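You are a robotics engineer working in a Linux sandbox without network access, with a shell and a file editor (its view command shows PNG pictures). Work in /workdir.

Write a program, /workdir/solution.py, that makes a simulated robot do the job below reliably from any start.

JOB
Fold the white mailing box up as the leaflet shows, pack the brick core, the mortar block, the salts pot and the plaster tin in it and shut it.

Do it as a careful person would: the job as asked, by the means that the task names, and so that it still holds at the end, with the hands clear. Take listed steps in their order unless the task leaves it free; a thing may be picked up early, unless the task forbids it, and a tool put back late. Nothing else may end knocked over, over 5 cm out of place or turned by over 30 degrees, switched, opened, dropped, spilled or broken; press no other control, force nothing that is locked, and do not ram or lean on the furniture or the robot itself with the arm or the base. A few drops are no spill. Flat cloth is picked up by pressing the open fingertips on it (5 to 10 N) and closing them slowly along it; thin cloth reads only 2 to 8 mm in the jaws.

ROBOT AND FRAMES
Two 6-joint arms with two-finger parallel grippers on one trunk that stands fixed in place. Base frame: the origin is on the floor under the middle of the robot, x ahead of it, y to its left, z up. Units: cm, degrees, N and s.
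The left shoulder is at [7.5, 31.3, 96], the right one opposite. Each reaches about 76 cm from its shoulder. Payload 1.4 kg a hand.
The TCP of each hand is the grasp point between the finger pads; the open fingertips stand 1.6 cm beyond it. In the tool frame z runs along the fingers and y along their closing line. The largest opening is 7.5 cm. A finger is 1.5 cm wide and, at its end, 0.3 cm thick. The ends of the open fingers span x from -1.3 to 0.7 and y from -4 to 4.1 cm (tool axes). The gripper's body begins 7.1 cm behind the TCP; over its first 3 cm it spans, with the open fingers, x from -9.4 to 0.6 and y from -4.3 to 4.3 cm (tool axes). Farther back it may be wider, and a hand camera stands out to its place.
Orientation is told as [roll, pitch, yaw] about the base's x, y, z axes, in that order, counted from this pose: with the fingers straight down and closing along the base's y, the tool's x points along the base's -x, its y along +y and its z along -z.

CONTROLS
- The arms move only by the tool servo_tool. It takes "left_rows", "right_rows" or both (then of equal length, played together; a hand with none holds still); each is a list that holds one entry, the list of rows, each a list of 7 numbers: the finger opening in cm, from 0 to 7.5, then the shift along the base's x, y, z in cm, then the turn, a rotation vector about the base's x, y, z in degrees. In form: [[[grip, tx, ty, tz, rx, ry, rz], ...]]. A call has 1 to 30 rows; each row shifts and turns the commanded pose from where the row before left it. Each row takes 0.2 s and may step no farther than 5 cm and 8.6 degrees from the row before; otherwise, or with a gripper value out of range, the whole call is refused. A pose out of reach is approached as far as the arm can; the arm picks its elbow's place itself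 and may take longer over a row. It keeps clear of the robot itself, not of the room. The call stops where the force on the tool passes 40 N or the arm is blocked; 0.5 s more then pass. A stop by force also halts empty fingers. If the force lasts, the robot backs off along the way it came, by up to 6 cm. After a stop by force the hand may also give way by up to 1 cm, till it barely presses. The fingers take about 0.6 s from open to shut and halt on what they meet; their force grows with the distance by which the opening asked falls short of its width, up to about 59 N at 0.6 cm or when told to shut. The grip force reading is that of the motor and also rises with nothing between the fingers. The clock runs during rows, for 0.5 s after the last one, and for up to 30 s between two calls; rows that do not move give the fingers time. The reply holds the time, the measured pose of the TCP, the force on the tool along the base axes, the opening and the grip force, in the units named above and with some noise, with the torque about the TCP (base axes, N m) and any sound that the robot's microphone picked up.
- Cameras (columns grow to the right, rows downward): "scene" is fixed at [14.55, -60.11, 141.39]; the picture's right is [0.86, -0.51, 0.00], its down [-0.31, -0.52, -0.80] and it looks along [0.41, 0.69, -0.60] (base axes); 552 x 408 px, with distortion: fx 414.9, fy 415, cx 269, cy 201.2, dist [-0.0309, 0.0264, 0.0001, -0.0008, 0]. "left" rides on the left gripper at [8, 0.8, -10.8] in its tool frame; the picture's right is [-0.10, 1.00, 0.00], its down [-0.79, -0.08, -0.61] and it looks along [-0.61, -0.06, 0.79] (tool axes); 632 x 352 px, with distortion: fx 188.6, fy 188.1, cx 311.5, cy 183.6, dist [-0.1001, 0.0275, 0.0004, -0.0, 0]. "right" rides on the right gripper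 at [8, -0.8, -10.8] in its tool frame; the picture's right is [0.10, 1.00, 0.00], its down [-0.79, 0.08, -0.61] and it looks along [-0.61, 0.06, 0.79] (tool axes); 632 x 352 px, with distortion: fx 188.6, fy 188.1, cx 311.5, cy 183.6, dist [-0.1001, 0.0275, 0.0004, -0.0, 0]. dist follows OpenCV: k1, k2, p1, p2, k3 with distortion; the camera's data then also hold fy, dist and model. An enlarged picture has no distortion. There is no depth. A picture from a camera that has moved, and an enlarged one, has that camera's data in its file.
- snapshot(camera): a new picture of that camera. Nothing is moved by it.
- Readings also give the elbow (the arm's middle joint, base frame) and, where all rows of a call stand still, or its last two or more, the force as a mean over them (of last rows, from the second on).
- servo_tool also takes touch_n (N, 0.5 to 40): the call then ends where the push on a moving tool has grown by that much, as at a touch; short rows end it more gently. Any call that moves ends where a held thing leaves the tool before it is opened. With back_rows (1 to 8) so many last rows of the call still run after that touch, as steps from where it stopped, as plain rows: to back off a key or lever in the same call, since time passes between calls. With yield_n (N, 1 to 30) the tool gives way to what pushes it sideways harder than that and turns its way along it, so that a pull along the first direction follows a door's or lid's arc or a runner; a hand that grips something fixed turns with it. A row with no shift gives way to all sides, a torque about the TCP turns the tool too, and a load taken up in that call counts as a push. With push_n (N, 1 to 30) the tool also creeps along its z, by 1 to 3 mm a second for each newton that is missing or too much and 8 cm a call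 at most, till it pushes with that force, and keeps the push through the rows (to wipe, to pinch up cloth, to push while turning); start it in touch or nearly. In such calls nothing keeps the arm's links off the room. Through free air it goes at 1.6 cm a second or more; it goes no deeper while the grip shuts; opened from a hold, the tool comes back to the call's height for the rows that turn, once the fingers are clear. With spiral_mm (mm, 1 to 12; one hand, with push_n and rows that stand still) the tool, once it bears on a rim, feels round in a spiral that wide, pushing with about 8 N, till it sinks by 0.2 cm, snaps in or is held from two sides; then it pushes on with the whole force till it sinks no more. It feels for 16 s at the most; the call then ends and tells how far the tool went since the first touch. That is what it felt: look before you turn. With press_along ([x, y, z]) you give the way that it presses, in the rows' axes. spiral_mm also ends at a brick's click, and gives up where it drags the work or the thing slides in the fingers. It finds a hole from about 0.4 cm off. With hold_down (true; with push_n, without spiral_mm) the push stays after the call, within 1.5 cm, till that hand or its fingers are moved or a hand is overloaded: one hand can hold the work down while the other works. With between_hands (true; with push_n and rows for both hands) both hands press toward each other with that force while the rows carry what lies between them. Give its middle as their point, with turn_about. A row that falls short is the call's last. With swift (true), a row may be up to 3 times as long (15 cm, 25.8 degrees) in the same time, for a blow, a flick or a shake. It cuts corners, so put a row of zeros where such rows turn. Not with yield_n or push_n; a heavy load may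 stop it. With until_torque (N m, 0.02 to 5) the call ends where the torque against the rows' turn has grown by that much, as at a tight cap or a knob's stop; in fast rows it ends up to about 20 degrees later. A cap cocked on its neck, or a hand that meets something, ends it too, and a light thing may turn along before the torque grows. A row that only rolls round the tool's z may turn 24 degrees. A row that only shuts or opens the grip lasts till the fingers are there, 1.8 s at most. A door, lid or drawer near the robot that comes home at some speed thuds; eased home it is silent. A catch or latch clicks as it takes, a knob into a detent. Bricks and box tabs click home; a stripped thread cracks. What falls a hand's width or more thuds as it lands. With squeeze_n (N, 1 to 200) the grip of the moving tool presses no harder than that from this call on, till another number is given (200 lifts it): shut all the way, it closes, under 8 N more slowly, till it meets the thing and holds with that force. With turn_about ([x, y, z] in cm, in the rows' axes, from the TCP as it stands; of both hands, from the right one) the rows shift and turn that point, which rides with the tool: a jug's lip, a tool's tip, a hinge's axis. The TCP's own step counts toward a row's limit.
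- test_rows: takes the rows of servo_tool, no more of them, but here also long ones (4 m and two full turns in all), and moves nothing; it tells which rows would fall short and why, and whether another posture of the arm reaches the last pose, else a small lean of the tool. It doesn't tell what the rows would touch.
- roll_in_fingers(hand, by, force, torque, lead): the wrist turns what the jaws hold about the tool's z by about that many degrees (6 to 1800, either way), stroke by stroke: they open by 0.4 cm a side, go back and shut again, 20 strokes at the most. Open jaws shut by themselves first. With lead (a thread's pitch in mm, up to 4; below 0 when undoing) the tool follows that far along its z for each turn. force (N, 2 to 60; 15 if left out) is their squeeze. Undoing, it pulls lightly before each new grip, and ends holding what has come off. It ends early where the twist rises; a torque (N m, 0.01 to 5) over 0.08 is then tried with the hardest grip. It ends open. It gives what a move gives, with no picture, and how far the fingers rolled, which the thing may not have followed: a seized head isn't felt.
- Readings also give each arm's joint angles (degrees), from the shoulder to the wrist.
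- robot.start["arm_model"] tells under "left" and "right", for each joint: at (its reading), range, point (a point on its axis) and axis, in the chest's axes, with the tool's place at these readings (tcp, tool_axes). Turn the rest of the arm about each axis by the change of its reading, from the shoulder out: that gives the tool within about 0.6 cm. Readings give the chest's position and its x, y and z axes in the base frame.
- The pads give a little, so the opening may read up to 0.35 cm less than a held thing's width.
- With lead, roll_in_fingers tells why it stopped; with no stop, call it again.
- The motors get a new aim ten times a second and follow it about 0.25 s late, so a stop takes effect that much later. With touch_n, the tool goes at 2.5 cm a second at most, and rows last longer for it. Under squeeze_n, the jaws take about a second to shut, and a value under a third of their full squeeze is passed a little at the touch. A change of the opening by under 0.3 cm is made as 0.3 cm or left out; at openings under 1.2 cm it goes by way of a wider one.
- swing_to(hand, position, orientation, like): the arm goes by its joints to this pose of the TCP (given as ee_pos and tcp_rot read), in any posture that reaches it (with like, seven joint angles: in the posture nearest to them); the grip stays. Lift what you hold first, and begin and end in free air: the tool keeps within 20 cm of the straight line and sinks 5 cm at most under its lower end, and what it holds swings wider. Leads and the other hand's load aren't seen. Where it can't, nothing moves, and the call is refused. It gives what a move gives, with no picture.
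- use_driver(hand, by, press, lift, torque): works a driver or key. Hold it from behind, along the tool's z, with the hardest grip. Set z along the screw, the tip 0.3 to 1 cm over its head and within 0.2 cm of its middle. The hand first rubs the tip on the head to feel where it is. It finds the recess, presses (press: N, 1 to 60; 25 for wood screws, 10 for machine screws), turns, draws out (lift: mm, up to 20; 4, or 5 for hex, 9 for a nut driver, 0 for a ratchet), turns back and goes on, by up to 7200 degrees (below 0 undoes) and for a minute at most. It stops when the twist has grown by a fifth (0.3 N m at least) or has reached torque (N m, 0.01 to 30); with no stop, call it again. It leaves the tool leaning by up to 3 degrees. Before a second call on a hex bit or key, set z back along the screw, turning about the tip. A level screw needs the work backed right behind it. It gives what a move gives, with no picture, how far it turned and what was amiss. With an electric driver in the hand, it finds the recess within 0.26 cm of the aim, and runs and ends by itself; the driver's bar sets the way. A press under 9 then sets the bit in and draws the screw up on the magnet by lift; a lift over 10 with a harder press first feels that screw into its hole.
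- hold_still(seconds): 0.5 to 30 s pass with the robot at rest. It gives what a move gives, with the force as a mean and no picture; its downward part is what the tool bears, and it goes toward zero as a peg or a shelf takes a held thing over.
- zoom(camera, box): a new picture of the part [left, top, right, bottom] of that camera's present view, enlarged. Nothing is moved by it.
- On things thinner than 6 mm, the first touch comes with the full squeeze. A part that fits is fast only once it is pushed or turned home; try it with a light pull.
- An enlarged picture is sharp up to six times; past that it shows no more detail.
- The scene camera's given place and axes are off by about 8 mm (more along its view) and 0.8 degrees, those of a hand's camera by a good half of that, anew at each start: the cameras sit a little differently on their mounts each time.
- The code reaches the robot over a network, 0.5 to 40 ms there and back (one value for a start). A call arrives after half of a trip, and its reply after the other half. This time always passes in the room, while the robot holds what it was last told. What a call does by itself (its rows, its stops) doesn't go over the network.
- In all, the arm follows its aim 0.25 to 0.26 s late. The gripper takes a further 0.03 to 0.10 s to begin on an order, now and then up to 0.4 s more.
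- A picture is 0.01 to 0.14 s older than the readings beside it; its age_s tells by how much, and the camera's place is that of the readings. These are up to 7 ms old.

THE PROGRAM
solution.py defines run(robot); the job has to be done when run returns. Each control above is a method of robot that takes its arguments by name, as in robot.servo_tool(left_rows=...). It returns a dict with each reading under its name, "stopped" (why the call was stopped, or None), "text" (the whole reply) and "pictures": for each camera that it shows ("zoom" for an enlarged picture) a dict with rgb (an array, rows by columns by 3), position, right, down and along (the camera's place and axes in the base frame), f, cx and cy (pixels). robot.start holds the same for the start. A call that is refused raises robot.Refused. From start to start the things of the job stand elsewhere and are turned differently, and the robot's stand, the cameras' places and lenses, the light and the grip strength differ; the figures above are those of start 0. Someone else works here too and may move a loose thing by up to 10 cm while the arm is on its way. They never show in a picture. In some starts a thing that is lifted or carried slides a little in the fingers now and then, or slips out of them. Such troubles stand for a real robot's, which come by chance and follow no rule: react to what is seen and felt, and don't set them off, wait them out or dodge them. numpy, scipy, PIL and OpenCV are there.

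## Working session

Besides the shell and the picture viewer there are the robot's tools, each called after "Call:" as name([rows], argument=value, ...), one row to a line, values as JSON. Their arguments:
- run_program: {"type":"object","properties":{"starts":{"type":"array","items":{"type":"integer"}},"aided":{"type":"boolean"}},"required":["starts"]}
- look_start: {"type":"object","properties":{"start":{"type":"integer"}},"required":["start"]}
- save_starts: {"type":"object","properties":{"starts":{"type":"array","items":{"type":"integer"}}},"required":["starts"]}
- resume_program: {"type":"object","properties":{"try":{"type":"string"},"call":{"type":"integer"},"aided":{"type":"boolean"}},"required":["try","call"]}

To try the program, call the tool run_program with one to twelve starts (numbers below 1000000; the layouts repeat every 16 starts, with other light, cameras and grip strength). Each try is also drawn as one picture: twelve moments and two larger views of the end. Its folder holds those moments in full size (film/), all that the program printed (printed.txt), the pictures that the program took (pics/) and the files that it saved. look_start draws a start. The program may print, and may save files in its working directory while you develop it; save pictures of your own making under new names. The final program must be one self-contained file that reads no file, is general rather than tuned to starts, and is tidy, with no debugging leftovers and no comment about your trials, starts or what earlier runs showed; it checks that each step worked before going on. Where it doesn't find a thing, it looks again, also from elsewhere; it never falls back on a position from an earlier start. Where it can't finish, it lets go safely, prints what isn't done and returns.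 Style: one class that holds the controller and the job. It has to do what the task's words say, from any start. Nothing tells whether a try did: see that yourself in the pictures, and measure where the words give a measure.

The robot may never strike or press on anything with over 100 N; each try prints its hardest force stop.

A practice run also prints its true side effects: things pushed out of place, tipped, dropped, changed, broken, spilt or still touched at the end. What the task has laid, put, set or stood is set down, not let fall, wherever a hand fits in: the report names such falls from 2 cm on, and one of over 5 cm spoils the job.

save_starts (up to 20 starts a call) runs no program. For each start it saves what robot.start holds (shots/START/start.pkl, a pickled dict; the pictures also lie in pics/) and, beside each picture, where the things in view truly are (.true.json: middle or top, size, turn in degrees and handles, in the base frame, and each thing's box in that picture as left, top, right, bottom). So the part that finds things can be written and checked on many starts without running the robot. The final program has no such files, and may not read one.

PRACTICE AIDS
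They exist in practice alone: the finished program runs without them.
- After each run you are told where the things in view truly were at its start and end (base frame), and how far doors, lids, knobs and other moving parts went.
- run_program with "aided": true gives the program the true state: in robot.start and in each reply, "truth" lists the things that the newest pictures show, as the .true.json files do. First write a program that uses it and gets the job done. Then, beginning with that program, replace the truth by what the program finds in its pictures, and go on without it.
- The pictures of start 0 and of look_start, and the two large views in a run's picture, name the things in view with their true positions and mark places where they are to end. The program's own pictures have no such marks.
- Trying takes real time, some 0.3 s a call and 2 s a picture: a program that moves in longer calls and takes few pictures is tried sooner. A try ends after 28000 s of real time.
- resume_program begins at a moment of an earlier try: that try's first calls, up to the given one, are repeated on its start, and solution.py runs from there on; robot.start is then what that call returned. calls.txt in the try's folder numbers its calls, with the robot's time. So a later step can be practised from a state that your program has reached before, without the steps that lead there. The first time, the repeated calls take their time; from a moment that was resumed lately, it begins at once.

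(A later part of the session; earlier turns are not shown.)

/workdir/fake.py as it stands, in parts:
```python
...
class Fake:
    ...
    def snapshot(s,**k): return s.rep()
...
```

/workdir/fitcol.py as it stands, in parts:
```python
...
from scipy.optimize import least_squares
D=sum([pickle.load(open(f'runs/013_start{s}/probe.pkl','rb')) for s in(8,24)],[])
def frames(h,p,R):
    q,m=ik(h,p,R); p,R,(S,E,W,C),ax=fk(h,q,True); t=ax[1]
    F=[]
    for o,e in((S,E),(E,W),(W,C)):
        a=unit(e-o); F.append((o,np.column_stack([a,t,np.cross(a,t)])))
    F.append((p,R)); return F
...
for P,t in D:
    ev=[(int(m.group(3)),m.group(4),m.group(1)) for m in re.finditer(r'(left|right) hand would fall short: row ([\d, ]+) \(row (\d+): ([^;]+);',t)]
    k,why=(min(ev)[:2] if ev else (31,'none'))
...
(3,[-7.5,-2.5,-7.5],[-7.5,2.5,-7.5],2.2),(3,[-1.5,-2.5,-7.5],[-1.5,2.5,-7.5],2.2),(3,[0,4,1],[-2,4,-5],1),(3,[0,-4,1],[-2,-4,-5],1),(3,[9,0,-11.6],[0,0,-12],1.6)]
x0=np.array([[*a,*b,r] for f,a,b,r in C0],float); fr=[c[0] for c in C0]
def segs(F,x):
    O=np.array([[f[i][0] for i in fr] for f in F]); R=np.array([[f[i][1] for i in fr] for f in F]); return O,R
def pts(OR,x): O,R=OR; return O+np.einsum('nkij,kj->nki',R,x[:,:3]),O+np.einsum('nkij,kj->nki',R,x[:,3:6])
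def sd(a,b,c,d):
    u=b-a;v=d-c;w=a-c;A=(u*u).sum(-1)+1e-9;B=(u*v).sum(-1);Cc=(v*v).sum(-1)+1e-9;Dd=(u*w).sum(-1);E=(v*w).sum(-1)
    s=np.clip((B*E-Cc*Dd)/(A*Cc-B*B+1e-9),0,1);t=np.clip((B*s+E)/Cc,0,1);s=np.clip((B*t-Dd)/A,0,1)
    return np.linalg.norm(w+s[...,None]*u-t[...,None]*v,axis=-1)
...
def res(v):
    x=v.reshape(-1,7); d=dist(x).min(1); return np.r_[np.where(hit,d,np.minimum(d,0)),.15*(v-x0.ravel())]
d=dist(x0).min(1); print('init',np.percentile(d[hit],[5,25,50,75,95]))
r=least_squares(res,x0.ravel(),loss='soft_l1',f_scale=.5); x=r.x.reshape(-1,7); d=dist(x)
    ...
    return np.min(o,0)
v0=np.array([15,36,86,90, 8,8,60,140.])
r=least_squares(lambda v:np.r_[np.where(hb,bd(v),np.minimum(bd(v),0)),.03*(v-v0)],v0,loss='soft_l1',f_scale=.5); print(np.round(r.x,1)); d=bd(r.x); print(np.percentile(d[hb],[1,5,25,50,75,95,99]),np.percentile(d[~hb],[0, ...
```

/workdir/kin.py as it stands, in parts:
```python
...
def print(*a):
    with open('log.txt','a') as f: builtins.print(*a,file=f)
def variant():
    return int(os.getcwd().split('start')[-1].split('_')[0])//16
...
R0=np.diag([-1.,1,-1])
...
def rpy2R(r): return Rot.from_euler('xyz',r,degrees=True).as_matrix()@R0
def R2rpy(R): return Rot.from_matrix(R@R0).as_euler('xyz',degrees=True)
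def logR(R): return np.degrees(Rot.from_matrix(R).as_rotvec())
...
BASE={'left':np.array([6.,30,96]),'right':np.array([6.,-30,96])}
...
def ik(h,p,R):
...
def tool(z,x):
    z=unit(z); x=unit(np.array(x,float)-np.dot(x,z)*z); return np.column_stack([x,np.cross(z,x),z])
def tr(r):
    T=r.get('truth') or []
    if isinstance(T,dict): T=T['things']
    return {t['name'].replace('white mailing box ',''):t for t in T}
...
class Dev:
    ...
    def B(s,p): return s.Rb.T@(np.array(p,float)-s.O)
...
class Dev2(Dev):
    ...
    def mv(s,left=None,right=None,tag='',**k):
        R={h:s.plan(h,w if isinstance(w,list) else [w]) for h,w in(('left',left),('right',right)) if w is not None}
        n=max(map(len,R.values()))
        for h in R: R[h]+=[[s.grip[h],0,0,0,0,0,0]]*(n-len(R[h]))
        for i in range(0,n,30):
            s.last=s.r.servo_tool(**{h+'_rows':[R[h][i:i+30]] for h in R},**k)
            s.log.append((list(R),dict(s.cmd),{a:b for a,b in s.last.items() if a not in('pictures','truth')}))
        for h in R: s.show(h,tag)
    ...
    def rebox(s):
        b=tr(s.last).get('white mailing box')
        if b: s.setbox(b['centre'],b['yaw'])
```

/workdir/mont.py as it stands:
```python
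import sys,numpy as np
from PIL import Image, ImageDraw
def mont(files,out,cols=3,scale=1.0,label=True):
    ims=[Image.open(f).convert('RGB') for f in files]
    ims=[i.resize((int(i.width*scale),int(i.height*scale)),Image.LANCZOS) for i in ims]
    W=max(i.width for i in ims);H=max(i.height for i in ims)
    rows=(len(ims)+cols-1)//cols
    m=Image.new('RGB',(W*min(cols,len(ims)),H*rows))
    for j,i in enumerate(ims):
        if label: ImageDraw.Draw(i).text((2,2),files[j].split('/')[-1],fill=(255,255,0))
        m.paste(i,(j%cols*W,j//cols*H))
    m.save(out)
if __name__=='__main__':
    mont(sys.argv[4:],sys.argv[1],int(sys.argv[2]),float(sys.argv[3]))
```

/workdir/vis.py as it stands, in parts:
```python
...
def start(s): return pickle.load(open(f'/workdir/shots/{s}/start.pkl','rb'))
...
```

```bash
cd /workdir && python3 -c "
import pickle,re
D=pickle.load(open('runs/013_start24/probe.pkl','rb'))
n=0
for P,t in D:
    if len(P)==2:
        print(' || '.join(re.sub(r'(\d+), [\d, ]+, (\d+)',r'\1..\2',l)[:130] for l in t.split('\n'))); n+=1
        if n>22: break
"
```

```text
left hand would fall short: row 13..30 (row 13: joint 4 at its end (1 is at the shoulder); short by 0.5 cm and 0.0 degrees; no cle
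every row is in reach
left hand would fall short: row 28 (row 28: the arm would meet the other arm; short by 0.8 cm and 0.0 degrees; another posture of  || right hand would fall short: row 16..30 (row 16: joint 6 at its end (1 is at the shoulder); short by 0.7 cm and 1.0 degrees; no cl
left hand would fall short: row 19..30 (row 19: joint 4 at its end (1 is at the shoulder); short by 0.6 cm and 0.0 degrees; no cle || right hand would fall short: row 22 (row 22: the arm would meet the other arm; short by 0.5 cm and 0.0 degrees; another posture of
every row is in reach
left hand would fall short: row 14..30 (row 14: joint 4 at its end (1 is at the shoulder); short by 0.4 cm and 0.0 degrees; no cle
left hand would fall short: row 21..30 (row 21: the arm can't take that pose from this posture; short by 0.4 cm and 0.0 degrees; n
every row is in reach
right hand would fall short: row 13 (row 13: the arm would meet the other arm; short by 0.5 cm and 0.0 degrees; another posture of
left hand would fall short: row 1..22 (row 1: the arm would meet the robot's body; short by 3.9 cm and 27.0 degrees; another postu || right hand would fall short: row 21 (row 21: the arm would meet the other arm; short by 0.5 cm and 0.0 degrees; no clear posture r
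every row is in reach
every row is in reach
every row is in reach
every row is in reach
left hand would fall short: row 19..30 (row 19: joint 4 at its end (1 is at the shoulder); short by 0.6 cm and 0.0 degrees; no cle || right hand would fall short: row 19..30 (row 19: joint 6 at its end (1 is at the shoulder); short by 0.7 cm and 1.0 degrees; no cl
left hand would fall short: row 25..30 (row 25: joint 4 at its end (1 is at the shoulder); short by 0.5 cm and 0.0 degrees; no cle
right hand would fall short: row 25..30 (row 25: joint 4 at its end (1 is at the shoulder); short by 0.7 cm and 0.0 degrees; no cl
left hand would fall short: row 30 (row 30: the arm can't take that pose from this posture; short by 0.6 cm and 0.0 degrees; no cl
left hand would fall short: row 12 (row 12: the arm would meet the other arm; short by 0.3 cm and 0.0 degrees; no clear posture re
every row is in reach
left hand would fall short: row 30 (row 30: the arm would meet the other arm; short by 0.3 cm and 0.0 degrees; another posture of  || right hand would fall short: row 20..30 (row 20: joint 4 at its end (1 is at the shoulder); short by 0.5 cm and 0.0 degrees; no cl
every row is in reach
right hand would fall short: row 22 (row 22: the arm would meet the other arm; short by 0.5 cm and 0.0 degrees; another posture of
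```

```bash
cd /workdir && python3 - <<'EOF'
s=open('fitcol.py').read()
s=s.replace("ev=[(int(m.group(3)),m.group(4),m.group(1))","ev=[(int(m.group(3)),m.group(4) if ',' not in m.group(2) or 'other' not in m.group(4) else 'x',m.group(1))")
s=s.replace(".15*(v-x0.ravel())",".5*(v-x0.ravel())")
s=s.replace("print('init',np.percentile(d[hit],[5,25,50,75,95]))","print('init',np.percentile(d[hit],[5,25,50,75,95]),np.percentile(d[~hit],[0,2,5]))")
open('fitcol.py','w').write(s)
EOF
python3 fitcol.py
```

```text
815 173 322 205
init [-2.71814598 -0.77327058  1.33028083  3.08052871  5.76696656] [-7.60943456 -6.87129179 -6.21984002]
[[  0.   -0.    0.   26.4   0.    0.1   3.5]
 [  0.    0.3  -0.   26.2  -0.5   0.7   0.2]
 [  3.    0.7  -2.2  10.8  -1.7   5.8   0.1]
 [ -4.6  -0.1 -17.3  -5.1  -0.2 -10.1   0.1]
 [ -7.3 -16.7  -5.9 -19.1   5.2  -5.5   0.3]
 [ -0.3  -5.   -7.4  -5.6   3.8  -7.8   0.1]
 [  3.1   9.3  12.  -12.2   4.5 -19.6   0.2]
 [  0.9  -4.2   6.9  -7.4  -9.7 -15.8   0.1]
 [ 26.1  -0.1 -10.2  -0.8   1.6 -15.    0.2]]
[-0.31950838 -0.26753225 -0.04553641  0.18626538  0.61873192  2.50476051
  3.36819329] [-0.64333439 -0.27065615]
[ 2 10 22  8 77 27 94 52 54]
[ 28.3  36.   88.3  88.4  25.3  -0.   60.  140. ]
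[-0.29020205 -0.22612691 -0.11441648 -0.01126836  0.12404754  0.52694235
  0.87853867] [-0.29059214 -0.22055514]
```

```bash
cd /workdir && cat > fc2.py <<'EOF'
exec(open('fitcol.py').read().split('arm=[];body=[]')[0])
src=open('fitcol.py').read()
exec('C0='+src.split('C0=')[1].split('L=segs')[0])
import vis
st=vis.start(8)
cur={h:frames(h,np.array(st[h+'_ee_pos']),rpy2R(st[h+'_tcp_rot'])) for h in BASE}
print({h:st[h+'_ee_pos'] for h in BASE})
def dd(A,B):
    a,b=pts(segs([A],x0),x0);c,d=pts(segs([B],x0),x0); m=(sd(a[:,:,None],b[:,:,None],c[:,None],d[:,None])-x0[:,6][:,None]-x0[:,6][None])[0]; return round(m.min(),1),divmod(int(m.argmin()),9)
n=0
for P,t in D[700:]:
    if len(P)<2: continue
    F=lambda h,k:frames(h,P[h][0]+P[h][2]*(k-1),P[h][1])
    m=re.search(r'(left|right) hand would fall short: row ([\d, ]+) \(row (\d+): the arm would meet the other',t)
    if m:
        h=m.group(1);k=int(m.group(3));o='left' if h=='right' else 'right'
        print(h,m.group(2)[:8],'joint',dd(F(h,k),F(o,k)),'cur',dd(F(h,k),cur[o]),'first',dd(F(h,k),F(o,1)),'last',dd(F(h,k),F(o,30)));n+=1
    elif 'every' in t: print('   ok',[dd(F('left',k),F('right',k))[0] for k in(15,20,25,30)],P['left'][0][2].round(),P['right'][0][2].round());n+=1
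    if n>30: break
EOF
python3 fc2.py
```

```text
{'left': [31.05, 11.94, 95.23], 'right': [30.67, -12.31, 95.19]}
   ok [np.float64(-0.2), np.float64(-2.1), np.float64(-4.1), np.float64(-2.7)] 77.0 84.0
left 28 joint (np.float64(-0.9), (4, 5)) cur (np.float64(14.2), (4, 6)) first (np.float64(7.5), (6, 7)) last (np.float64(-1.5), (4, 5))
right 22 joint (np.float64(-3.6), (8, 4)) cur (np.float64(12.9), (8, 4)) first (np.float64(1.9), (8, 4)) last (np.float64(-3.1), (8, 4))
   ok [np.float64(3.1), np.float64(1.8), np.float64(-1.3), np.float64(-2.0)] 85.0 77.0
   ok [np.float64(2.9), np.float64(-1.8), np.float64(-2.8), np.float64(-2.7)] 77.0 86.0
right 13 joint (np.float64(-1.1), (8, 3)) cur (np.float64(9.7), (8, 7)) first (np.float64(3.9), (8, 3)) last (np.float64(-1.7), (5, 4))
right 21 joint (np.float64(-1.2), (5, 6)) cur (np.float64(2.9), (2, 7)) first (np.float64(7.7), (5, 6)) last (np.float64(-2.4), (3, 5))
   ok [np.float64(-1.5), np.float64(-5.0), np.float64(-5.6), np.float64(-4.8)] 81.0 85.0
   ok [np.float64(3.1), np.float64(-0.8), np.float64(-3.2), np.float64(-5.8)] 76.0 78.0
   ok [np.float64(-2.4), np.float64(-3.8), np.float64(-5.8), np.float64(-4.2)] 80.0 84.0
   ok [np.float64(2.9), np.float64(-1.4), np.float64(-3.7), np.float64(-1.4)] 77.0 79.0
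left 12 joint (np.float64(2.5), (2, 4)) cur (np.float64(12.4), (2, 4)) first (np.float64(7.7), (2, 4)) last (np.float64(-5.2), (3, 4))
   ok [np.float64(6.7), np.float64(2.6), np.float64(-1.0), np.float64(-2.5)] 78.0 81.0
left 30 joint (np.float64(-1.3), (6, 5)) cur (np.float64(12.2), (8, 4)) first (np.float64(3.7), (8, 1)) last (np.float64(-1.3), (6, 5))
   ok [np.float64(6.0), np.float64(1.8), np.float64(-0.5), np.float64(-0.6)] 92.0 81.0
right 22 joint (np.float64(-1.3), (6, 3)) cur (np.float64(3.9), (8, 4)) first (np.float64(8.1), (6, 2)) last (np.float64(-2.9), (6, 3))
left 1 joint (np.float64(7.8), (1, 8)) cur (np.float64(-0.1), (1, 4)) first (np.float64(7.8), (1, 8)) last (np.float64(-4.3), (1, 8))
   ok [np.float64(12.6), np.float64(8.9), np.float64(5.8), np.float64(1.1)] 91.0 77.0
left 1 joint (np.float64(3.1), (1, 1)) cur (np.float64(13.3), (1, 4)) first (np.float64(3.1), (1, 1)) last (np.float64(-1.6), (1, 1))
right 18 joint (np.float64(-1.4), (4, 7)) cur (np.float64(7.5), (4, 7)) first (np.float64(5.5), (4, 7)) last (np.float64(-1.0), (1, 8))
left 14 joint (np.float64(0.7), (2, 7)) cur (np.float64(7.9), (2, 6)) first (np.float64(4.5), (2, 7)) last (np.float64(-4.6), (2, 5))
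right 19 joint (np.float64(-0.6), (5, 4)) cur (np.float64(17.2), (1, 4)) first (np.float64(7.8), (6, 4)) last (np.float64(-3.1), (5, 4))
   ok [np.float64(2.0), np.float64(-2.2), np.float64(-5.1), np.float64(-4.4)] 91.0 77.0
   ok [np.float64(5.0), np.float64(1.2), np.float64(-2.1), np.float64(-4.9)] 86.0 77.0
left 28 joint (np.float64(2.8), (7, 3)) cur (np.float64(9.2), (7, 4)) first (np.float64(10.7), (7, 8)) last (np.float64(1.9), (7, 3))
   ok [np.float64(3.1), np.float64(-1.4), np.float64(-5.4), np.float64(-6.5)] 76.0 91.0
   ok [np.float64(-2.5), np.float64(-6.1), np.float64(-5.6), np.float64(-5.0)] 92.0 77.0
   ok [np.float64(6.8), np.float64(2.7), np.float64(-0.2), np.float64(-1.0)] 77.0 86.0
   ok [np.float64(1.2), np.float64(-1.2), np.float64(-1.5), np.float64(-1.7)] 78.0 91.0
   ok [np.float64(-0.8), np.float64(-2.4), np.float64(-2.5), np.float64(-5.2)] 91.0 85.0
right 14 joint (np.float64(-0.3), (1, 1)) cur (np.float64(19.8), (1, 4)) first (np.float64(3.6), (1, 1)) last (np.float64(0.1), (1, 1))
```

```bash
cd /workdir && cat > fc3.py <<'EOF'
exec(open('fitcol.py').read().split('arm=[];body=[]')[0])
src=open('fitcol.py').read()
exec('C0='+src.split('C0=')[1].split('L=segs')[0])
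np.set_printoptions(linewidth=200,suppress=True)
def dd(A,B):
    a,b=pts(segs([A],x0),x0);c,d=pts(segs([B],x0),x0); m=(sd(a[:,:,None],b[:,:,None],c[:,None],d[:,None])-x0[:,6][:,None]-x0[:,6][None])[0]; return np.minimum(m,m.T)
ok=[];hit=[];tcp=[]
for P,t in D:
    if len(P)<2: continue
    F=lambda h,k:frames(h,P[h][0]+P[h][2]*(k-1),P[h][1])
    m=re.search(r'(left|right) hand would fall short: row (\d+) \(row (\d+): the arm would meet the other',t)
    if m and t.count('short:')==1 and int(m.group(3))>1:
        k=int(m.group(3)); hit.append(dd(F('left',k-.5),F('right',k-.5))); tcp.append(np.linalg.norm(F('left',k)[3][0]-F('right',k)[3][0]))
    elif 'every' in t: ok.append(np.min([dd(F('left',k),F('right',k)) for k in range(1,31,2)],0))
ok=np.array(ok);hit=np.array(hit);print(len(ok),len(hit))
print(np.round(np.percentile(ok,1,axis=0),1));print(np.round(np.percentile(hit,3,axis=0),1)); print(np.percentile(tcp,[0,10,50,90]))
print(np.sort(np.round(hit[:,:4].min((1,2)),1))[::4]); print(np.sort(np.round(hit.min((1,2)),1))[::4]);print(np.sort(np.round(ok[:,:4].min((1,2)),1))[::8])
EOF
python3 fc3.py
```

```text
371 140
[[16.9  3.4  3.8  6.3 11.6 13.5 15.6 16.   8.3]
 [ 3.4 -7.2 -7.3 -6.8 -3.7 -2.8 -0.2  0.4 -5. ]
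 [ 3.8 -7.3 -6.7 -6.5 -5.4 -5.4 -4.  -3.3 -4.8]
 [ 6.3 -6.8 -6.5 -6.2 -5.2 -5.3 -3.9 -4.  -4.8]
 [11.6 -3.7 -5.4 -5.2 -4.1 -4.2 -3.  -3.  -3.7]
 [13.5 -2.8 -5.4 -5.3 -4.2 -4.3 -3.1 -3.1 -3.4]
 [15.6 -0.2 -4.  -3.9 -3.  -3.1 -1.8 -1.9 -2.4]
 [16.   0.4 -3.3 -4.  -3.  -3.1 -1.9 -1.8 -2.4]
 [ 8.3 -5.  -4.8 -4.8 -3.7 -3.4 -2.4 -2.4 -3. ]]
[[24.5 14.  12.6 13.6 16.3 17.5 19.9 20.2 17.3]
 [14.   3.3  3.6  3.9  2.5  5.1  7.1  6.   1.1]
 [12.6  3.6  4.4  3.5  1.   3.   3.3  2.8  0.3]
 [13.6  3.9  3.5  1.5 -1.3 -0.1 -0.4  0.1 -1. ]
 [16.3  2.5  1.  -1.3 -1.2 -2.  -1.4 -1.1 -1.7]
 [17.5  5.1  3.  -0.1 -2.  -0.6 -0.2 -0.4 -1.6]
 [19.9  7.1  3.3 -0.4 -1.4 -0.2 -0.3 -0.9  2.1]
 [20.2  6.   2.8  0.1 -1.1 -0.4 -0.9  0.4  1.1]
 [17.3  1.1  0.3 -1.  -1.7 -1.6  2.1  1.1  0.2]]
[ 0.9788333   4.66758976 14.72708757 22.44807076]
[-3.3 -2.5 -1.5 -1.1 -0.9 -0.6 -0.3 -0.1  0.1  0.6  0.7  0.8  1.   1.3  1.4  1.6  1.7  1.9  2.2  2.6  2.8  2.9  3.   3.   3.2  3.5  3.7  4.   4.3  4.8  5.2  5.7  5.9  6.3  7.2]
[-3.6 -3.  -2.8 -2.5 -2.4 -2.2 -2.  -1.8 -1.5 -1.  -0.8 -0.5 -0.2 -0.1  0.3  0.4  0.6  0.9  1.   1.3  1.6  1.7  2.   2.2  2.7  2.8  2.9  3.1  3.3  3.5  4.3  4.7  5.1  5.7  6.2]
[-7.8 -7.3 -7.1 -6.9 -6.7 -6.4 -6.1 -5.9 -5.6 -5.4 -5.3 -5.1 -5.  -4.8 -4.8 -4.7 -4.6 -4.5 -4.4 -4.2 -4.  -4.  -3.8 -3.6 -3.5 -3.1 -3.  -2.9 -2.7 -2.3 -2.1 -1.9 -1.7 -1.4 -1.2 -0.9 -0.5 -0.2  0.
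  0.2  0.6  0.9  1.1  1.7  2.2  3.2  5.4]
```

```bash
cd /workdir && cat > exp.py <<'EOF'
def rndR(rng,h,p,tmax=55,mg=6):
    for _ in range(200):
        a=rng.uniform(0,2*np.pi); t=np.radians(tmax*np.sqrt(rng.uniform())); z=np.array([np.sin(t)*np.cos(a),np.sin(t)*np.sin(a),-np.cos(t)])
        b=rng.uniform(0,2*np.pi); R=tool(z,[np.cos(b),np.sin(b),0])
        if ik(h,p,R)[1]>mg: return R
def run(robot):
    V=variant(); rng=np.random.default_rng(V); out=[]
    o,h,sg=(('left','right',1),('right','left',-1))[V]
    cur=(np.array([25,-sg*42.,97]),R0)
    robot.swing_to(hand=h,position=list(cur[0]),orientation=[0,0,0])
    for i in range(28):
        p=np.array([rng.uniform(36,43),sg*rng.uniform(2,10),rng.uniform(84,90)]); R=rndR(rng,o,p,35,10)
        try: r=robot.swing_to(hand=o,position=list(p),orientation=list(R2rpy(R)),like=list(np.insert(ik(o,p,R)[0],2,0)))
        except robot.Refused as e: print('ref',e); continue
        n=0
        while n<30:
            a=rng.uniform(-1.3,1.3); d=np.array([np.sin(a),sg*np.cos(a),0]); p2=p-d*27+[rng.uniform(-4,4),0,rng.uniform(-10,10)]
            R2=rndR(rng,h,p2+d*14,40)
            if R2 is None or min(ik(h,p2+d*k,R2)[1] for k in(0,7,21))<3: continue
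            n+=1; d=d*.9
            t=robot.test_rows(**{h+'_rows':[[[7.5,*(p2-cur[0]),*logR(R2@cur[1].T)]]+[[7.5,*d,0,0,0]]*29]})['text']
            out.append(({h:(p2,R2,d),o:(p,R,0*d)},t))
    pickle.dump(out,open('probe.pkl','wb'))
EOF
cat kin.py exp.py > solution.py
```

```text
(no output)
```

Call:
run_program(starts=[8,24], aided=true)

```text
start 8: the program ran to its end; ended at 43 s after 869 calls; force stops 0; side effects: none; picture: runs/014_start8/film.png
truly, at the start (base frame, cm): white mailing box middle [34.5, -4.3, 74.1], turned -4.0 degrees; brick core middle [30.4, 44.7, 75.4], turned -50.0 degrees; white mailing box inside top [34.6, -4.1, 74.3], turned -4.0 degrees; mortar block middle [28.7, 33.0, 75.4], turned -94.0 degrees; salts pot middle [45.8, -27.7, 75.5], turned -62.0 degrees; plaster tin middle [36.7, -35.8, 75.3], turned -37.0 degrees; white mailing box front wall middle [33.8, -14.7, 74.1], turned to -0.0 degrees (shut 90.0, open 0.0); white mailing box lid middle [36.1, 16.0, 74.1], turned to 0.0 degrees (shut 90.0, open 0.0); white mailing box wall top middle [33.5, -17.8, 74.1], turned to -0.0 degrees (shut 90.0, open 0.0); white mailing box back wall middle [35.3, 6.1, 74.1], turned to -0.0 degrees (shut 90.0, open 0.0); white mailing box left lid wing middle [24.4, 17.2, 74.1], turned to 0.0 degrees (shut 90.0, open 0.0); white mailing box inner wall middle [33.3, -20.8, 74.1], turned to -0.0 degrees (shut 90.0, open 0.0); white mailing box left front ear middle [20.9, -13.6, 74.1], turned to -0.0 degrees (shut 90.0, open 0.0); white mailing box left back ear middle [22.5, 6.9, 74.1], turned to 0.0 degrees (shut 90.0, open 0.0); white mailing box left side middle [21.7, -3.3, 74.1], turned to 0.0 degrees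 (shut 90.0, open 0.0); white mailing box lid flap middle [36.8, 25.4, 74.1], turned to 0.0 degrees (shut 90.0, open 0.0)
truly, at the end (base frame, cm): white mailing box middle [34.5, -4.3, 74.1], turned -4.0 degrees; brick core middle [30.4, 44.7, 75.4], turned -50.0 degrees; white mailing box inside top [34.6, -4.1, 74.3], turned -4.0 degrees; mortar block middle [28.7, 33.0, 75.4], turned -94.0 degrees; salts pot middle [45.8, -27.7, 75.5], turned -62.0 degrees; plaster tin middle [36.7, -35.8, 75.3], turned -37.0 degrees; white mailing box back wall middle [35.3, 6.1, 74.1], turned to -0.0 degrees (shut 90.0, open 0.0); white mailing box lid middle [36.1, 16.0, 74.1], turned to 0.0 degrees (shut 90.0, open 0.0); white mailing box right back ear middle [48.2, 4.9, 74.1], turned to 0.0 degrees (shut 90.0, open 0.0); white mailing box right lid wing middle [47.9, 15.4, 74.1], turned to 0.0 degrees (shut 90.0, open 0.0); white mailing box left back ear middle [22.5, 6.9, 74.1], turned to 0.0 degrees (shut 90.0, open 0.0); white mailing box left lid wing middle [24.4, 17.2, 74.1], turned to 0.0 degrees (shut 90.0, open 0.0); white mailing box right side middle [47.4, -5.3, 74.1], turned to 0.0 degrees (shut 90.0, open 0.0); white mailing box lid flap middle [36.8, 25.4, 74.1], turned to 0.0 degrees (shut 90.0, open 0.0); white mailing box left side middle [21.7, -3.3, 74.1], turned to 0.0 degrees (shut 90.0, open 0.0); white mailing box front wall middle [33.8, -14.7, 74.1], turned to -0.0 degrees (shut 90.0, open 0.0)
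truly, parts that move: white mailing box front wall turns from 90 (shut) to 0 (open) degrees: -0 at the start, -0 to -0 on the way, -0 at the end; white mailing box lid turns from 90 (shut) to 0 (open) degrees: 0 at the start, 0 to 0 on the way, 0 at the end; white mailing box wall top turns from 90 (shut) to 0 (open) degrees: -0 at the start, -0 to -0 on the way, -0 at the end; white mailing box back wall turns from 90 (shut) to 0 (open) degrees: -0 at the start, -0 to -0 on the way, -0 at the end; white mailing box left lid wing turns from 90 (shut) to 0 (open) degrees: 0 at the start, 0 to 0 on the way, 0 at the end; white mailing box inner wall turns from 90 (shut) to 0 (open) degrees: -0 at the start, -0 to -0 on the way, -0 at the end; white mailing box left front ear turns from 90 (shut) to 0 (open) degrees: -0 at the start, -0 to -0 on the way, -0 at the end; white mailing box left back ear turns from 90 (shut) to 0 (open) degrees: 0 at the start, 0 to 0 on the way, 0 at the end

start 24: the program ran to its end; ended at 37 s after 869 calls; force stops 0; side effects: none; picture: runs/014_start24/film.png
truly, at the start (base frame, cm): white mailing box middle [34.5, -4.3, 74.1], turned -4.0 degrees; brick core middle [30.4, 44.7, 75.4], turned -50.0 degrees; white mailing box inside top [34.6, -4.1, 74.3], turned -4.0 degrees; mortar block middle [28.7, 33.0, 75.4], turned -94.0 degrees; salts pot middle [45.8, -27.7, 75.5], turned -62.0 degrees; plaster tin middle [36.7, -35.8, 75.3], turned -37.0 degrees; white mailing box front wall middle [33.8, -14.7, 74.1], turned to -0.0 degrees (shut 90.0, open 0.0); white mailing box lid middle [36.1, 16.0, 74.1], turned to 0.0 degrees (shut 90.0, open 0.0); white mailing box back wall middle [35.3, 6.1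, 74.1], turned to -0.0 degrees (shut 90.0, open 0.0); white mailing box wall top middle [33.5, -17.8, 74.1], turned to -0.0 degrees (shut 90.0, open 0.0); white mailing box left lid wing middle [24.4, 17.2, 74.1], turned to 0.0 degrees (shut 90.0, open 0.0); white mailing box left back ear middle [22.5, 6.9, 74.1], turned to 0.0 degrees (shut 90.0, open 0.0); white mailing box left front ear middle [20.9, -13.6, 74.1], turned to -0.0 degrees (shut 90.0, open 0.0); white mailing box inner wall middle [33.3, -20.8, 74.1], turned to -0.0 degrees (shut 90.0, open 0.0); white mailing box left side middle [21.7, -3.3, 74.1], turned to 0.0 degrees (shut 90.0, open 0.0); white mailing box lid flap middle [36.8, 25.4, 74.1], turned to 0.0 degrees (shut 90.0, open 0.0)
truly, at the end (base frame, cm): white mailing box middle [34.5, -4.3, 74.1], turned -4.0 degrees; brick core middle [30.4, 44.7, 75.4], turned -50.0 degrees; white mailing box inside top [34.6, -4.1, 74.3], turned -4.0 degrees; mortar block middle [28.7, 33.0, 75.4], turned -94.0 degrees; salts pot middle [45.8, -27.7, 75.5], turned -62.0 degrees; plaster tin middle [36.7, -35.8, 75.3], turned -37.0 degrees; white mailing box right side middle [47.4, -5.3, 74.1], turned to 0.0 degrees (shut 90.0, open 0.0); white mailing box front wall middle [33.8, -14.7, 74.1], turned to -0.0 degrees (shut 90.0, open 0.0); white mailing box right front ear middle [46.6, -15.5, 74.1], turned to -0.0 degrees (shut 90.0, open 0.0); white mailing box wall top middle [33.5, -17.8, 74.1], turned to -0.0 degrees (shut 90.0, open 0.0); white mailing box back wall middle [35.3, 6.1, 74.1], turned to -0.0 degrees (shut 90.0, open 0.0); white mailing box right back ear middle [48.2, 4.9, 74.1], turned to 0.0 degrees (shut 90.0, open 0.0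); white mailing box inner wall middle [33.3, -20.8, 74.1], turned to -0.0 degrees (shut 90.0, open 0.0); white mailing box left side middle [21.7, -3.3, 74.1], turned to 0.0 degrees (shut 90.0, open 0.0); white mailing box left front ear middle [20.9, -13.6, 74.1], turned to -0.0 degrees (shut 90.0, open 0.0); white mailing box left back ear middle [22.5, 6.9, 74.1], turned to 0.0 degrees (shut 90.0, open 0.0)
truly, parts that move: white mailing box front wall turns from 90 (shut) to 0 (open) degrees: -0 at the start, -0 to -0 on the way, -0 at the end; white mailing box lid turns from 90 (shut) to 0 (open) degrees: 0 at the start, 0 to 0 on the way, 0 at the end; white mailing box back wall turns from 90 (shut) to 0 (open) degrees: -0 at the start, -0 to -0 on the way, -0 at the end; white mailing box wall top turns from 90 (shut) to 0 (open) degrees: -0 at the start, -0 to -0 on the way, -0 at the end; white mailing box left lid wing turns from 90 (shut) to 0 (open) degrees: 0 at the start, 0 to 0 on the way, 0 at the end; white mailing box left back ear turns from 90 (shut) to 0 (open) degrees: 0 at the start, 0 to 0 on the way, 0 at the end; white mailing box left front ear turns from 90 (shut) to 0 (open) degrees: -0 at the start, -0 to -0 on the way, -0 at the end; white mailing box inner wall turns from 90 (shut) to 0 (open) degrees: -0 at the start, -0 to -0 on the way, -0 at the end
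```

```bash
cd /workdir && python3 - <<'EOF'
s=open('fitcol.py').read()
s=s.replace("D=sum([pickle.load(open(f'runs/013_start{s}/probe.pkl','rb')) for s in(8,24)],[])","D=sum([pickle.load(open(f'runs/014_start{s}/probe.pkl','rb')) for s in(8,24)],[])+[d for s in(8,24) for d in pickle.load(open(f'runs/013_start{s}/probe.pkl','rb')) if len(d[0])==1]")
s=s.replace("m.group(4) if ',' not in m.group(2) or 'other' not in m.group(4) else 'x'","m.group(4)")
open('fitcol.py','w').write(s)
EOF
python3 fitcol.py
```

```text
1349 1145 322 205
init [-2.59165605 -1.1038015   0.86173182  2.85649184  5.54323977] [-4.49351081 -3.29516992 -3.12023539]
[[  0.   -0.2   0.8  28.   -0.1   0.2   6.6]
 [  0.6   0.7  12.5  26.2  -0.   -0.4   4.6]
 [  6.3   0.   -0.3   7.   -0.    6.7   3.5]
 [ -4.4  -0.5 -17.   -4.3  -0.5 -10.2   0.1]
 [ -9.4  -5.9  -7.2  -9.3   6.3  -7.4   0.4]
 [ -1.9  -2.1  -9.    0.5   5.7  -7.2   0.1]
 [ -0.2   3.7   6.1  -3.9   6.5  -7.2   0.2]
 [  1.9  -4.4   2.6  -2.6  -6.3  -7.5   0.3]
 [ 10.1  -0.1 -12.6  -0.4  -0.8 -11.7   0.3]]
[-1.32428064e+00 -8.36810806e-01 -3.46356713e-01 -1.22323208e-03
  3.68319775e-01  1.08720202e+00  1.74887463e+00] [-0.91620393 -0.33874378]
[  15  343 1121    9  299   70   98  142  193]
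[ 16.   36.   79.3  86.5   6.2  -3.6  60.  140. ]
[-2.67765097 -1.4552718  -0.44260081  0.05389196  0.59983861  1.84879841
  4.63671628] [-3.56075324 -1.86128305]
```

```bash
cd /workdir && python3 - <<'EOF'
s=open('fitcol.py').read()
a=s.index('C0=['); b=s.index('x0=np.array')
s=s[:a]+'''C0=[(0,[0,0,0],[26,0,0],4.5),(1,[1,0,6],[25,0,0],4),(2,[6.5,0,0],[7,0,6.5],3.3),(2,[0,-3,0],[0,3,0],3.3),(3,[-4.4,0,-17],[-4.4,0,-10],2.9),
(3,[-8.6,-4.5,-7.3],[-8.6,4.5,-7.3],1.2),(3,[-.5,-4.5,-7.3],[-.5,4.5,-7.3],1.2),(3,[0,4,1.3],[-1,5,-6],.7),(3,[0,-4,1.3],[-1,-5,-6],.7),(3,[9,0,-11.6],[0,0,-12],1.2)]
'''+s[b:]
s=s.replace(".5*(v-x0.ravel())","np.tile([.4]*6+[3],len(x0))*(v-x0.ravel())")
s=s.replace("v0=np.array([15,36,86,90, 8,8,60,140.])","v0=np.array([15,36,86,90, 8,8,60,140.])").replace(".03*(v-v0)",".05*(v-v0)")
open('fitcol.py','w').write(s)
EOF
python3 fitcol.py; python3 mont.py /tmp/a.png 2 1.2 runs/014_start8/film/0[35]*.png runs/014_start24/film/0[35]*.png
```

```text
1349 1145 322 205
init [-1.76824663 -0.84343303 -0.14003533  0.47022825  1.4203043 ] [-3.69351081 -2.36695363 -2.12214281]
[[  0.2   3.7  -0.6  31.1  -2.9  -1.1   4.6]
 [  1.1   0.9   6.1  28.   -0.6  -1.5   3.5]
 [  1.7   0.1  -2.3   7.2  -0.    6.6   3.5]
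 [ -0.   -1.8   0.4  -0.1   1.9   0.5   3.4]
 [ -4.2   0.  -16.9  -4.5   0.1 -15.1   3. ]
 [ -9.5  -6.   -7.1  -9.2   6.2  -7.3   0.4]
 [  0.9  -6.1  -6.3   0.2   5.5  -7.5   0.1]
 [  0.6   3.5   1.3  -2.1   6.7  -6.6   0.3]
 [  1.5  -4.5   2.5  -2.6  -6.5  -7.5   0.3]
 [  9.9  -0.1 -12.6   0.3  -0.2 -11.    0.3]]
[-1.04288617e+00 -7.30695078e-01 -3.03201838e-01 -7.22647875e-04
  3.04969783e-01  9.74923693e-01  1.59738297e+00] [-0.75722126 -0.325585  ]
[  15  122 1091  189  131  291   83   90  115  163]
[ 16.1  36.   79.7  86.8  -2.8   6.9  60.  140. ]
[-1.54704440e+00 -1.06164700e+00 -3.18323125e-01  3.26469911e-04
  4.20790631e-01  1.62999319e+00  4.57007083e+00] [-2.07138484 -0.73029242]
```

View /tmp/a.png

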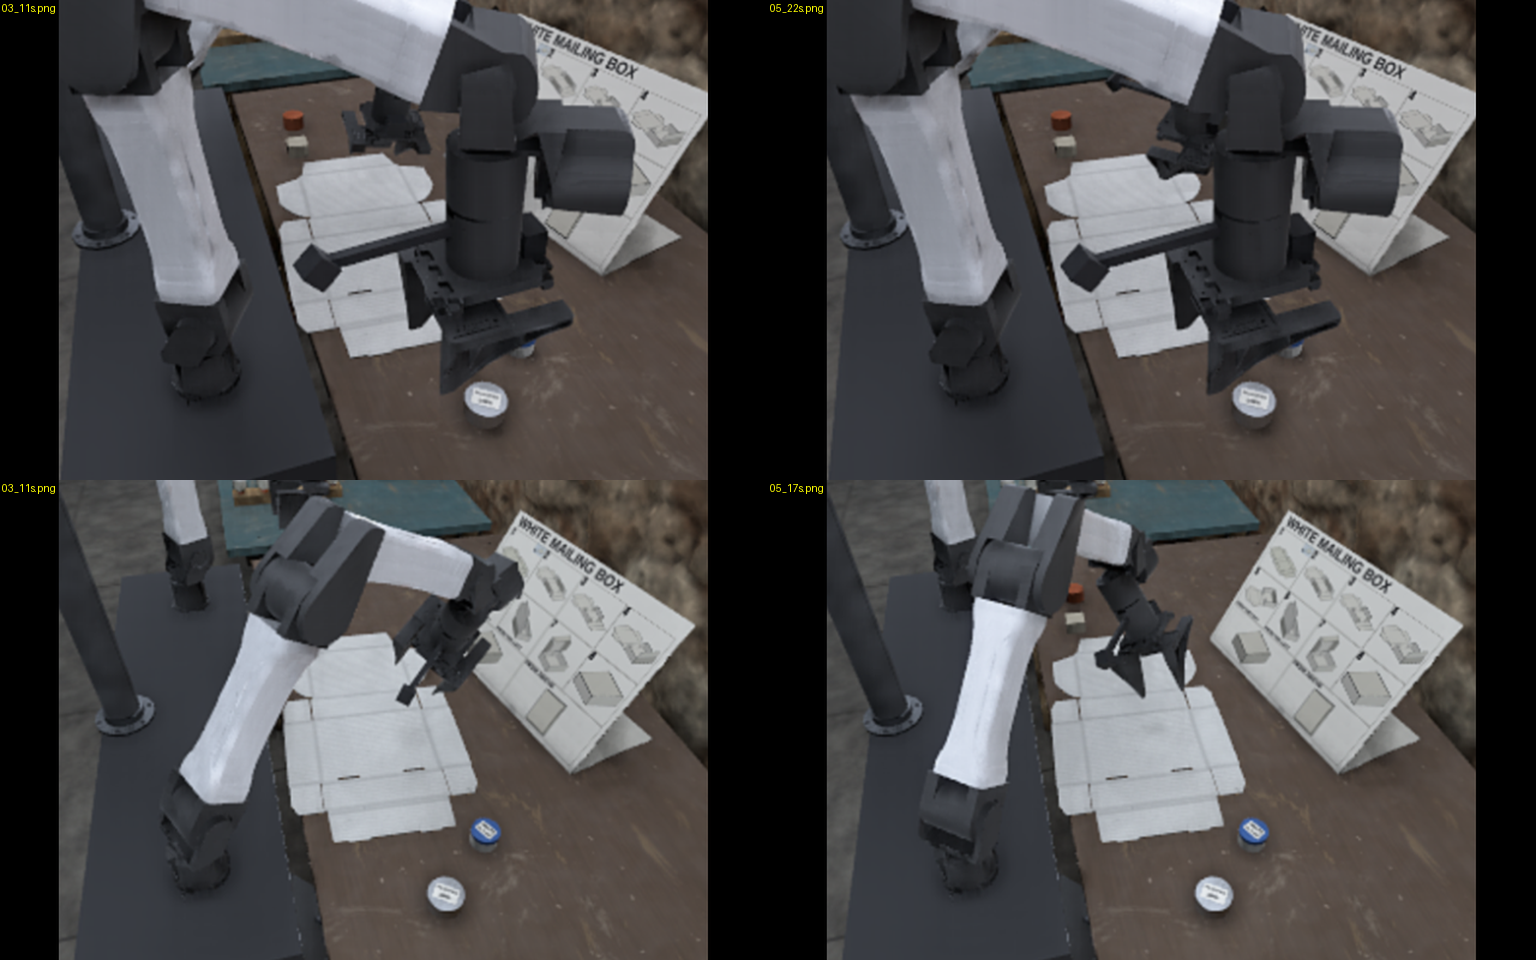

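```bash
cd /workdir
cat > exp.py <<'EOF'
def run(robot):
    rng=np.random.default_rng(1); D=Dev2(robot); D.rebox(); out=[]; T0=tr(robot.start)['white mailing box']
    def go(h,p,R,g=7.5):
        D.mv(**{h:dict(p=D.B(p),R=D.Rb.T@R,g=g,at=[0,0,-1.6])}); out.append((h,D.cmd[h],{a:b for a,b in D.last.items() if a not in('pictures','truth')},None))
    for h,sg in(('left',1),('right',-1)): go(h,[30,sg*36,97],R0)
    for h,sg in(('left',1),('right',-1)):
        n=0
        while n<14:
            p=np.array([D.O[0]+rng.uniform(-10,4),D.O[1]+sg*rng.uniform(-4,14),rng.uniform(81,90)])
            a=rng.uniform(0,2*np.pi); t=np.radians(35*np.sqrt(rng.uniform())); z=np.array([np.sin(t)*np.cos(a),np.sin(t)*np.sin(a),-np.cos(t)])
            b=rng.uniform(0,2*np.pi); R=tool(z,[np.cos(b),np.sin(b),0]); q,m=ik(h,p,R)
            if m<8 or q[2]<22 or abs(q[5])>100 or p[0]<32 or abs(q[5]-ik(h,*D.cmd[h])[0][5])>120: continue
            n+=1; go(h,p,R,[7.5,0,3][n%3]); r=robot.snapshot(camera=h); out.append((h,D.cmd[h],{a:b for a,b in r.items() if a not in('pictures','truth')},r['pictures'][h]))
            for k in range(2): go(h,p+rng.normal(size=3)*[1,1,.8],R,[7.5,0,3][n%3])
        go(h,[30,sg*36,97],R0)
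    pickle.dump((out,T0,robot.snapshot(camera='scene')['pictures']['scene']),open('cal.pkl','wb'))
EOF
cat kin.py exp.py > solution.py
```

```text
(no output)
```

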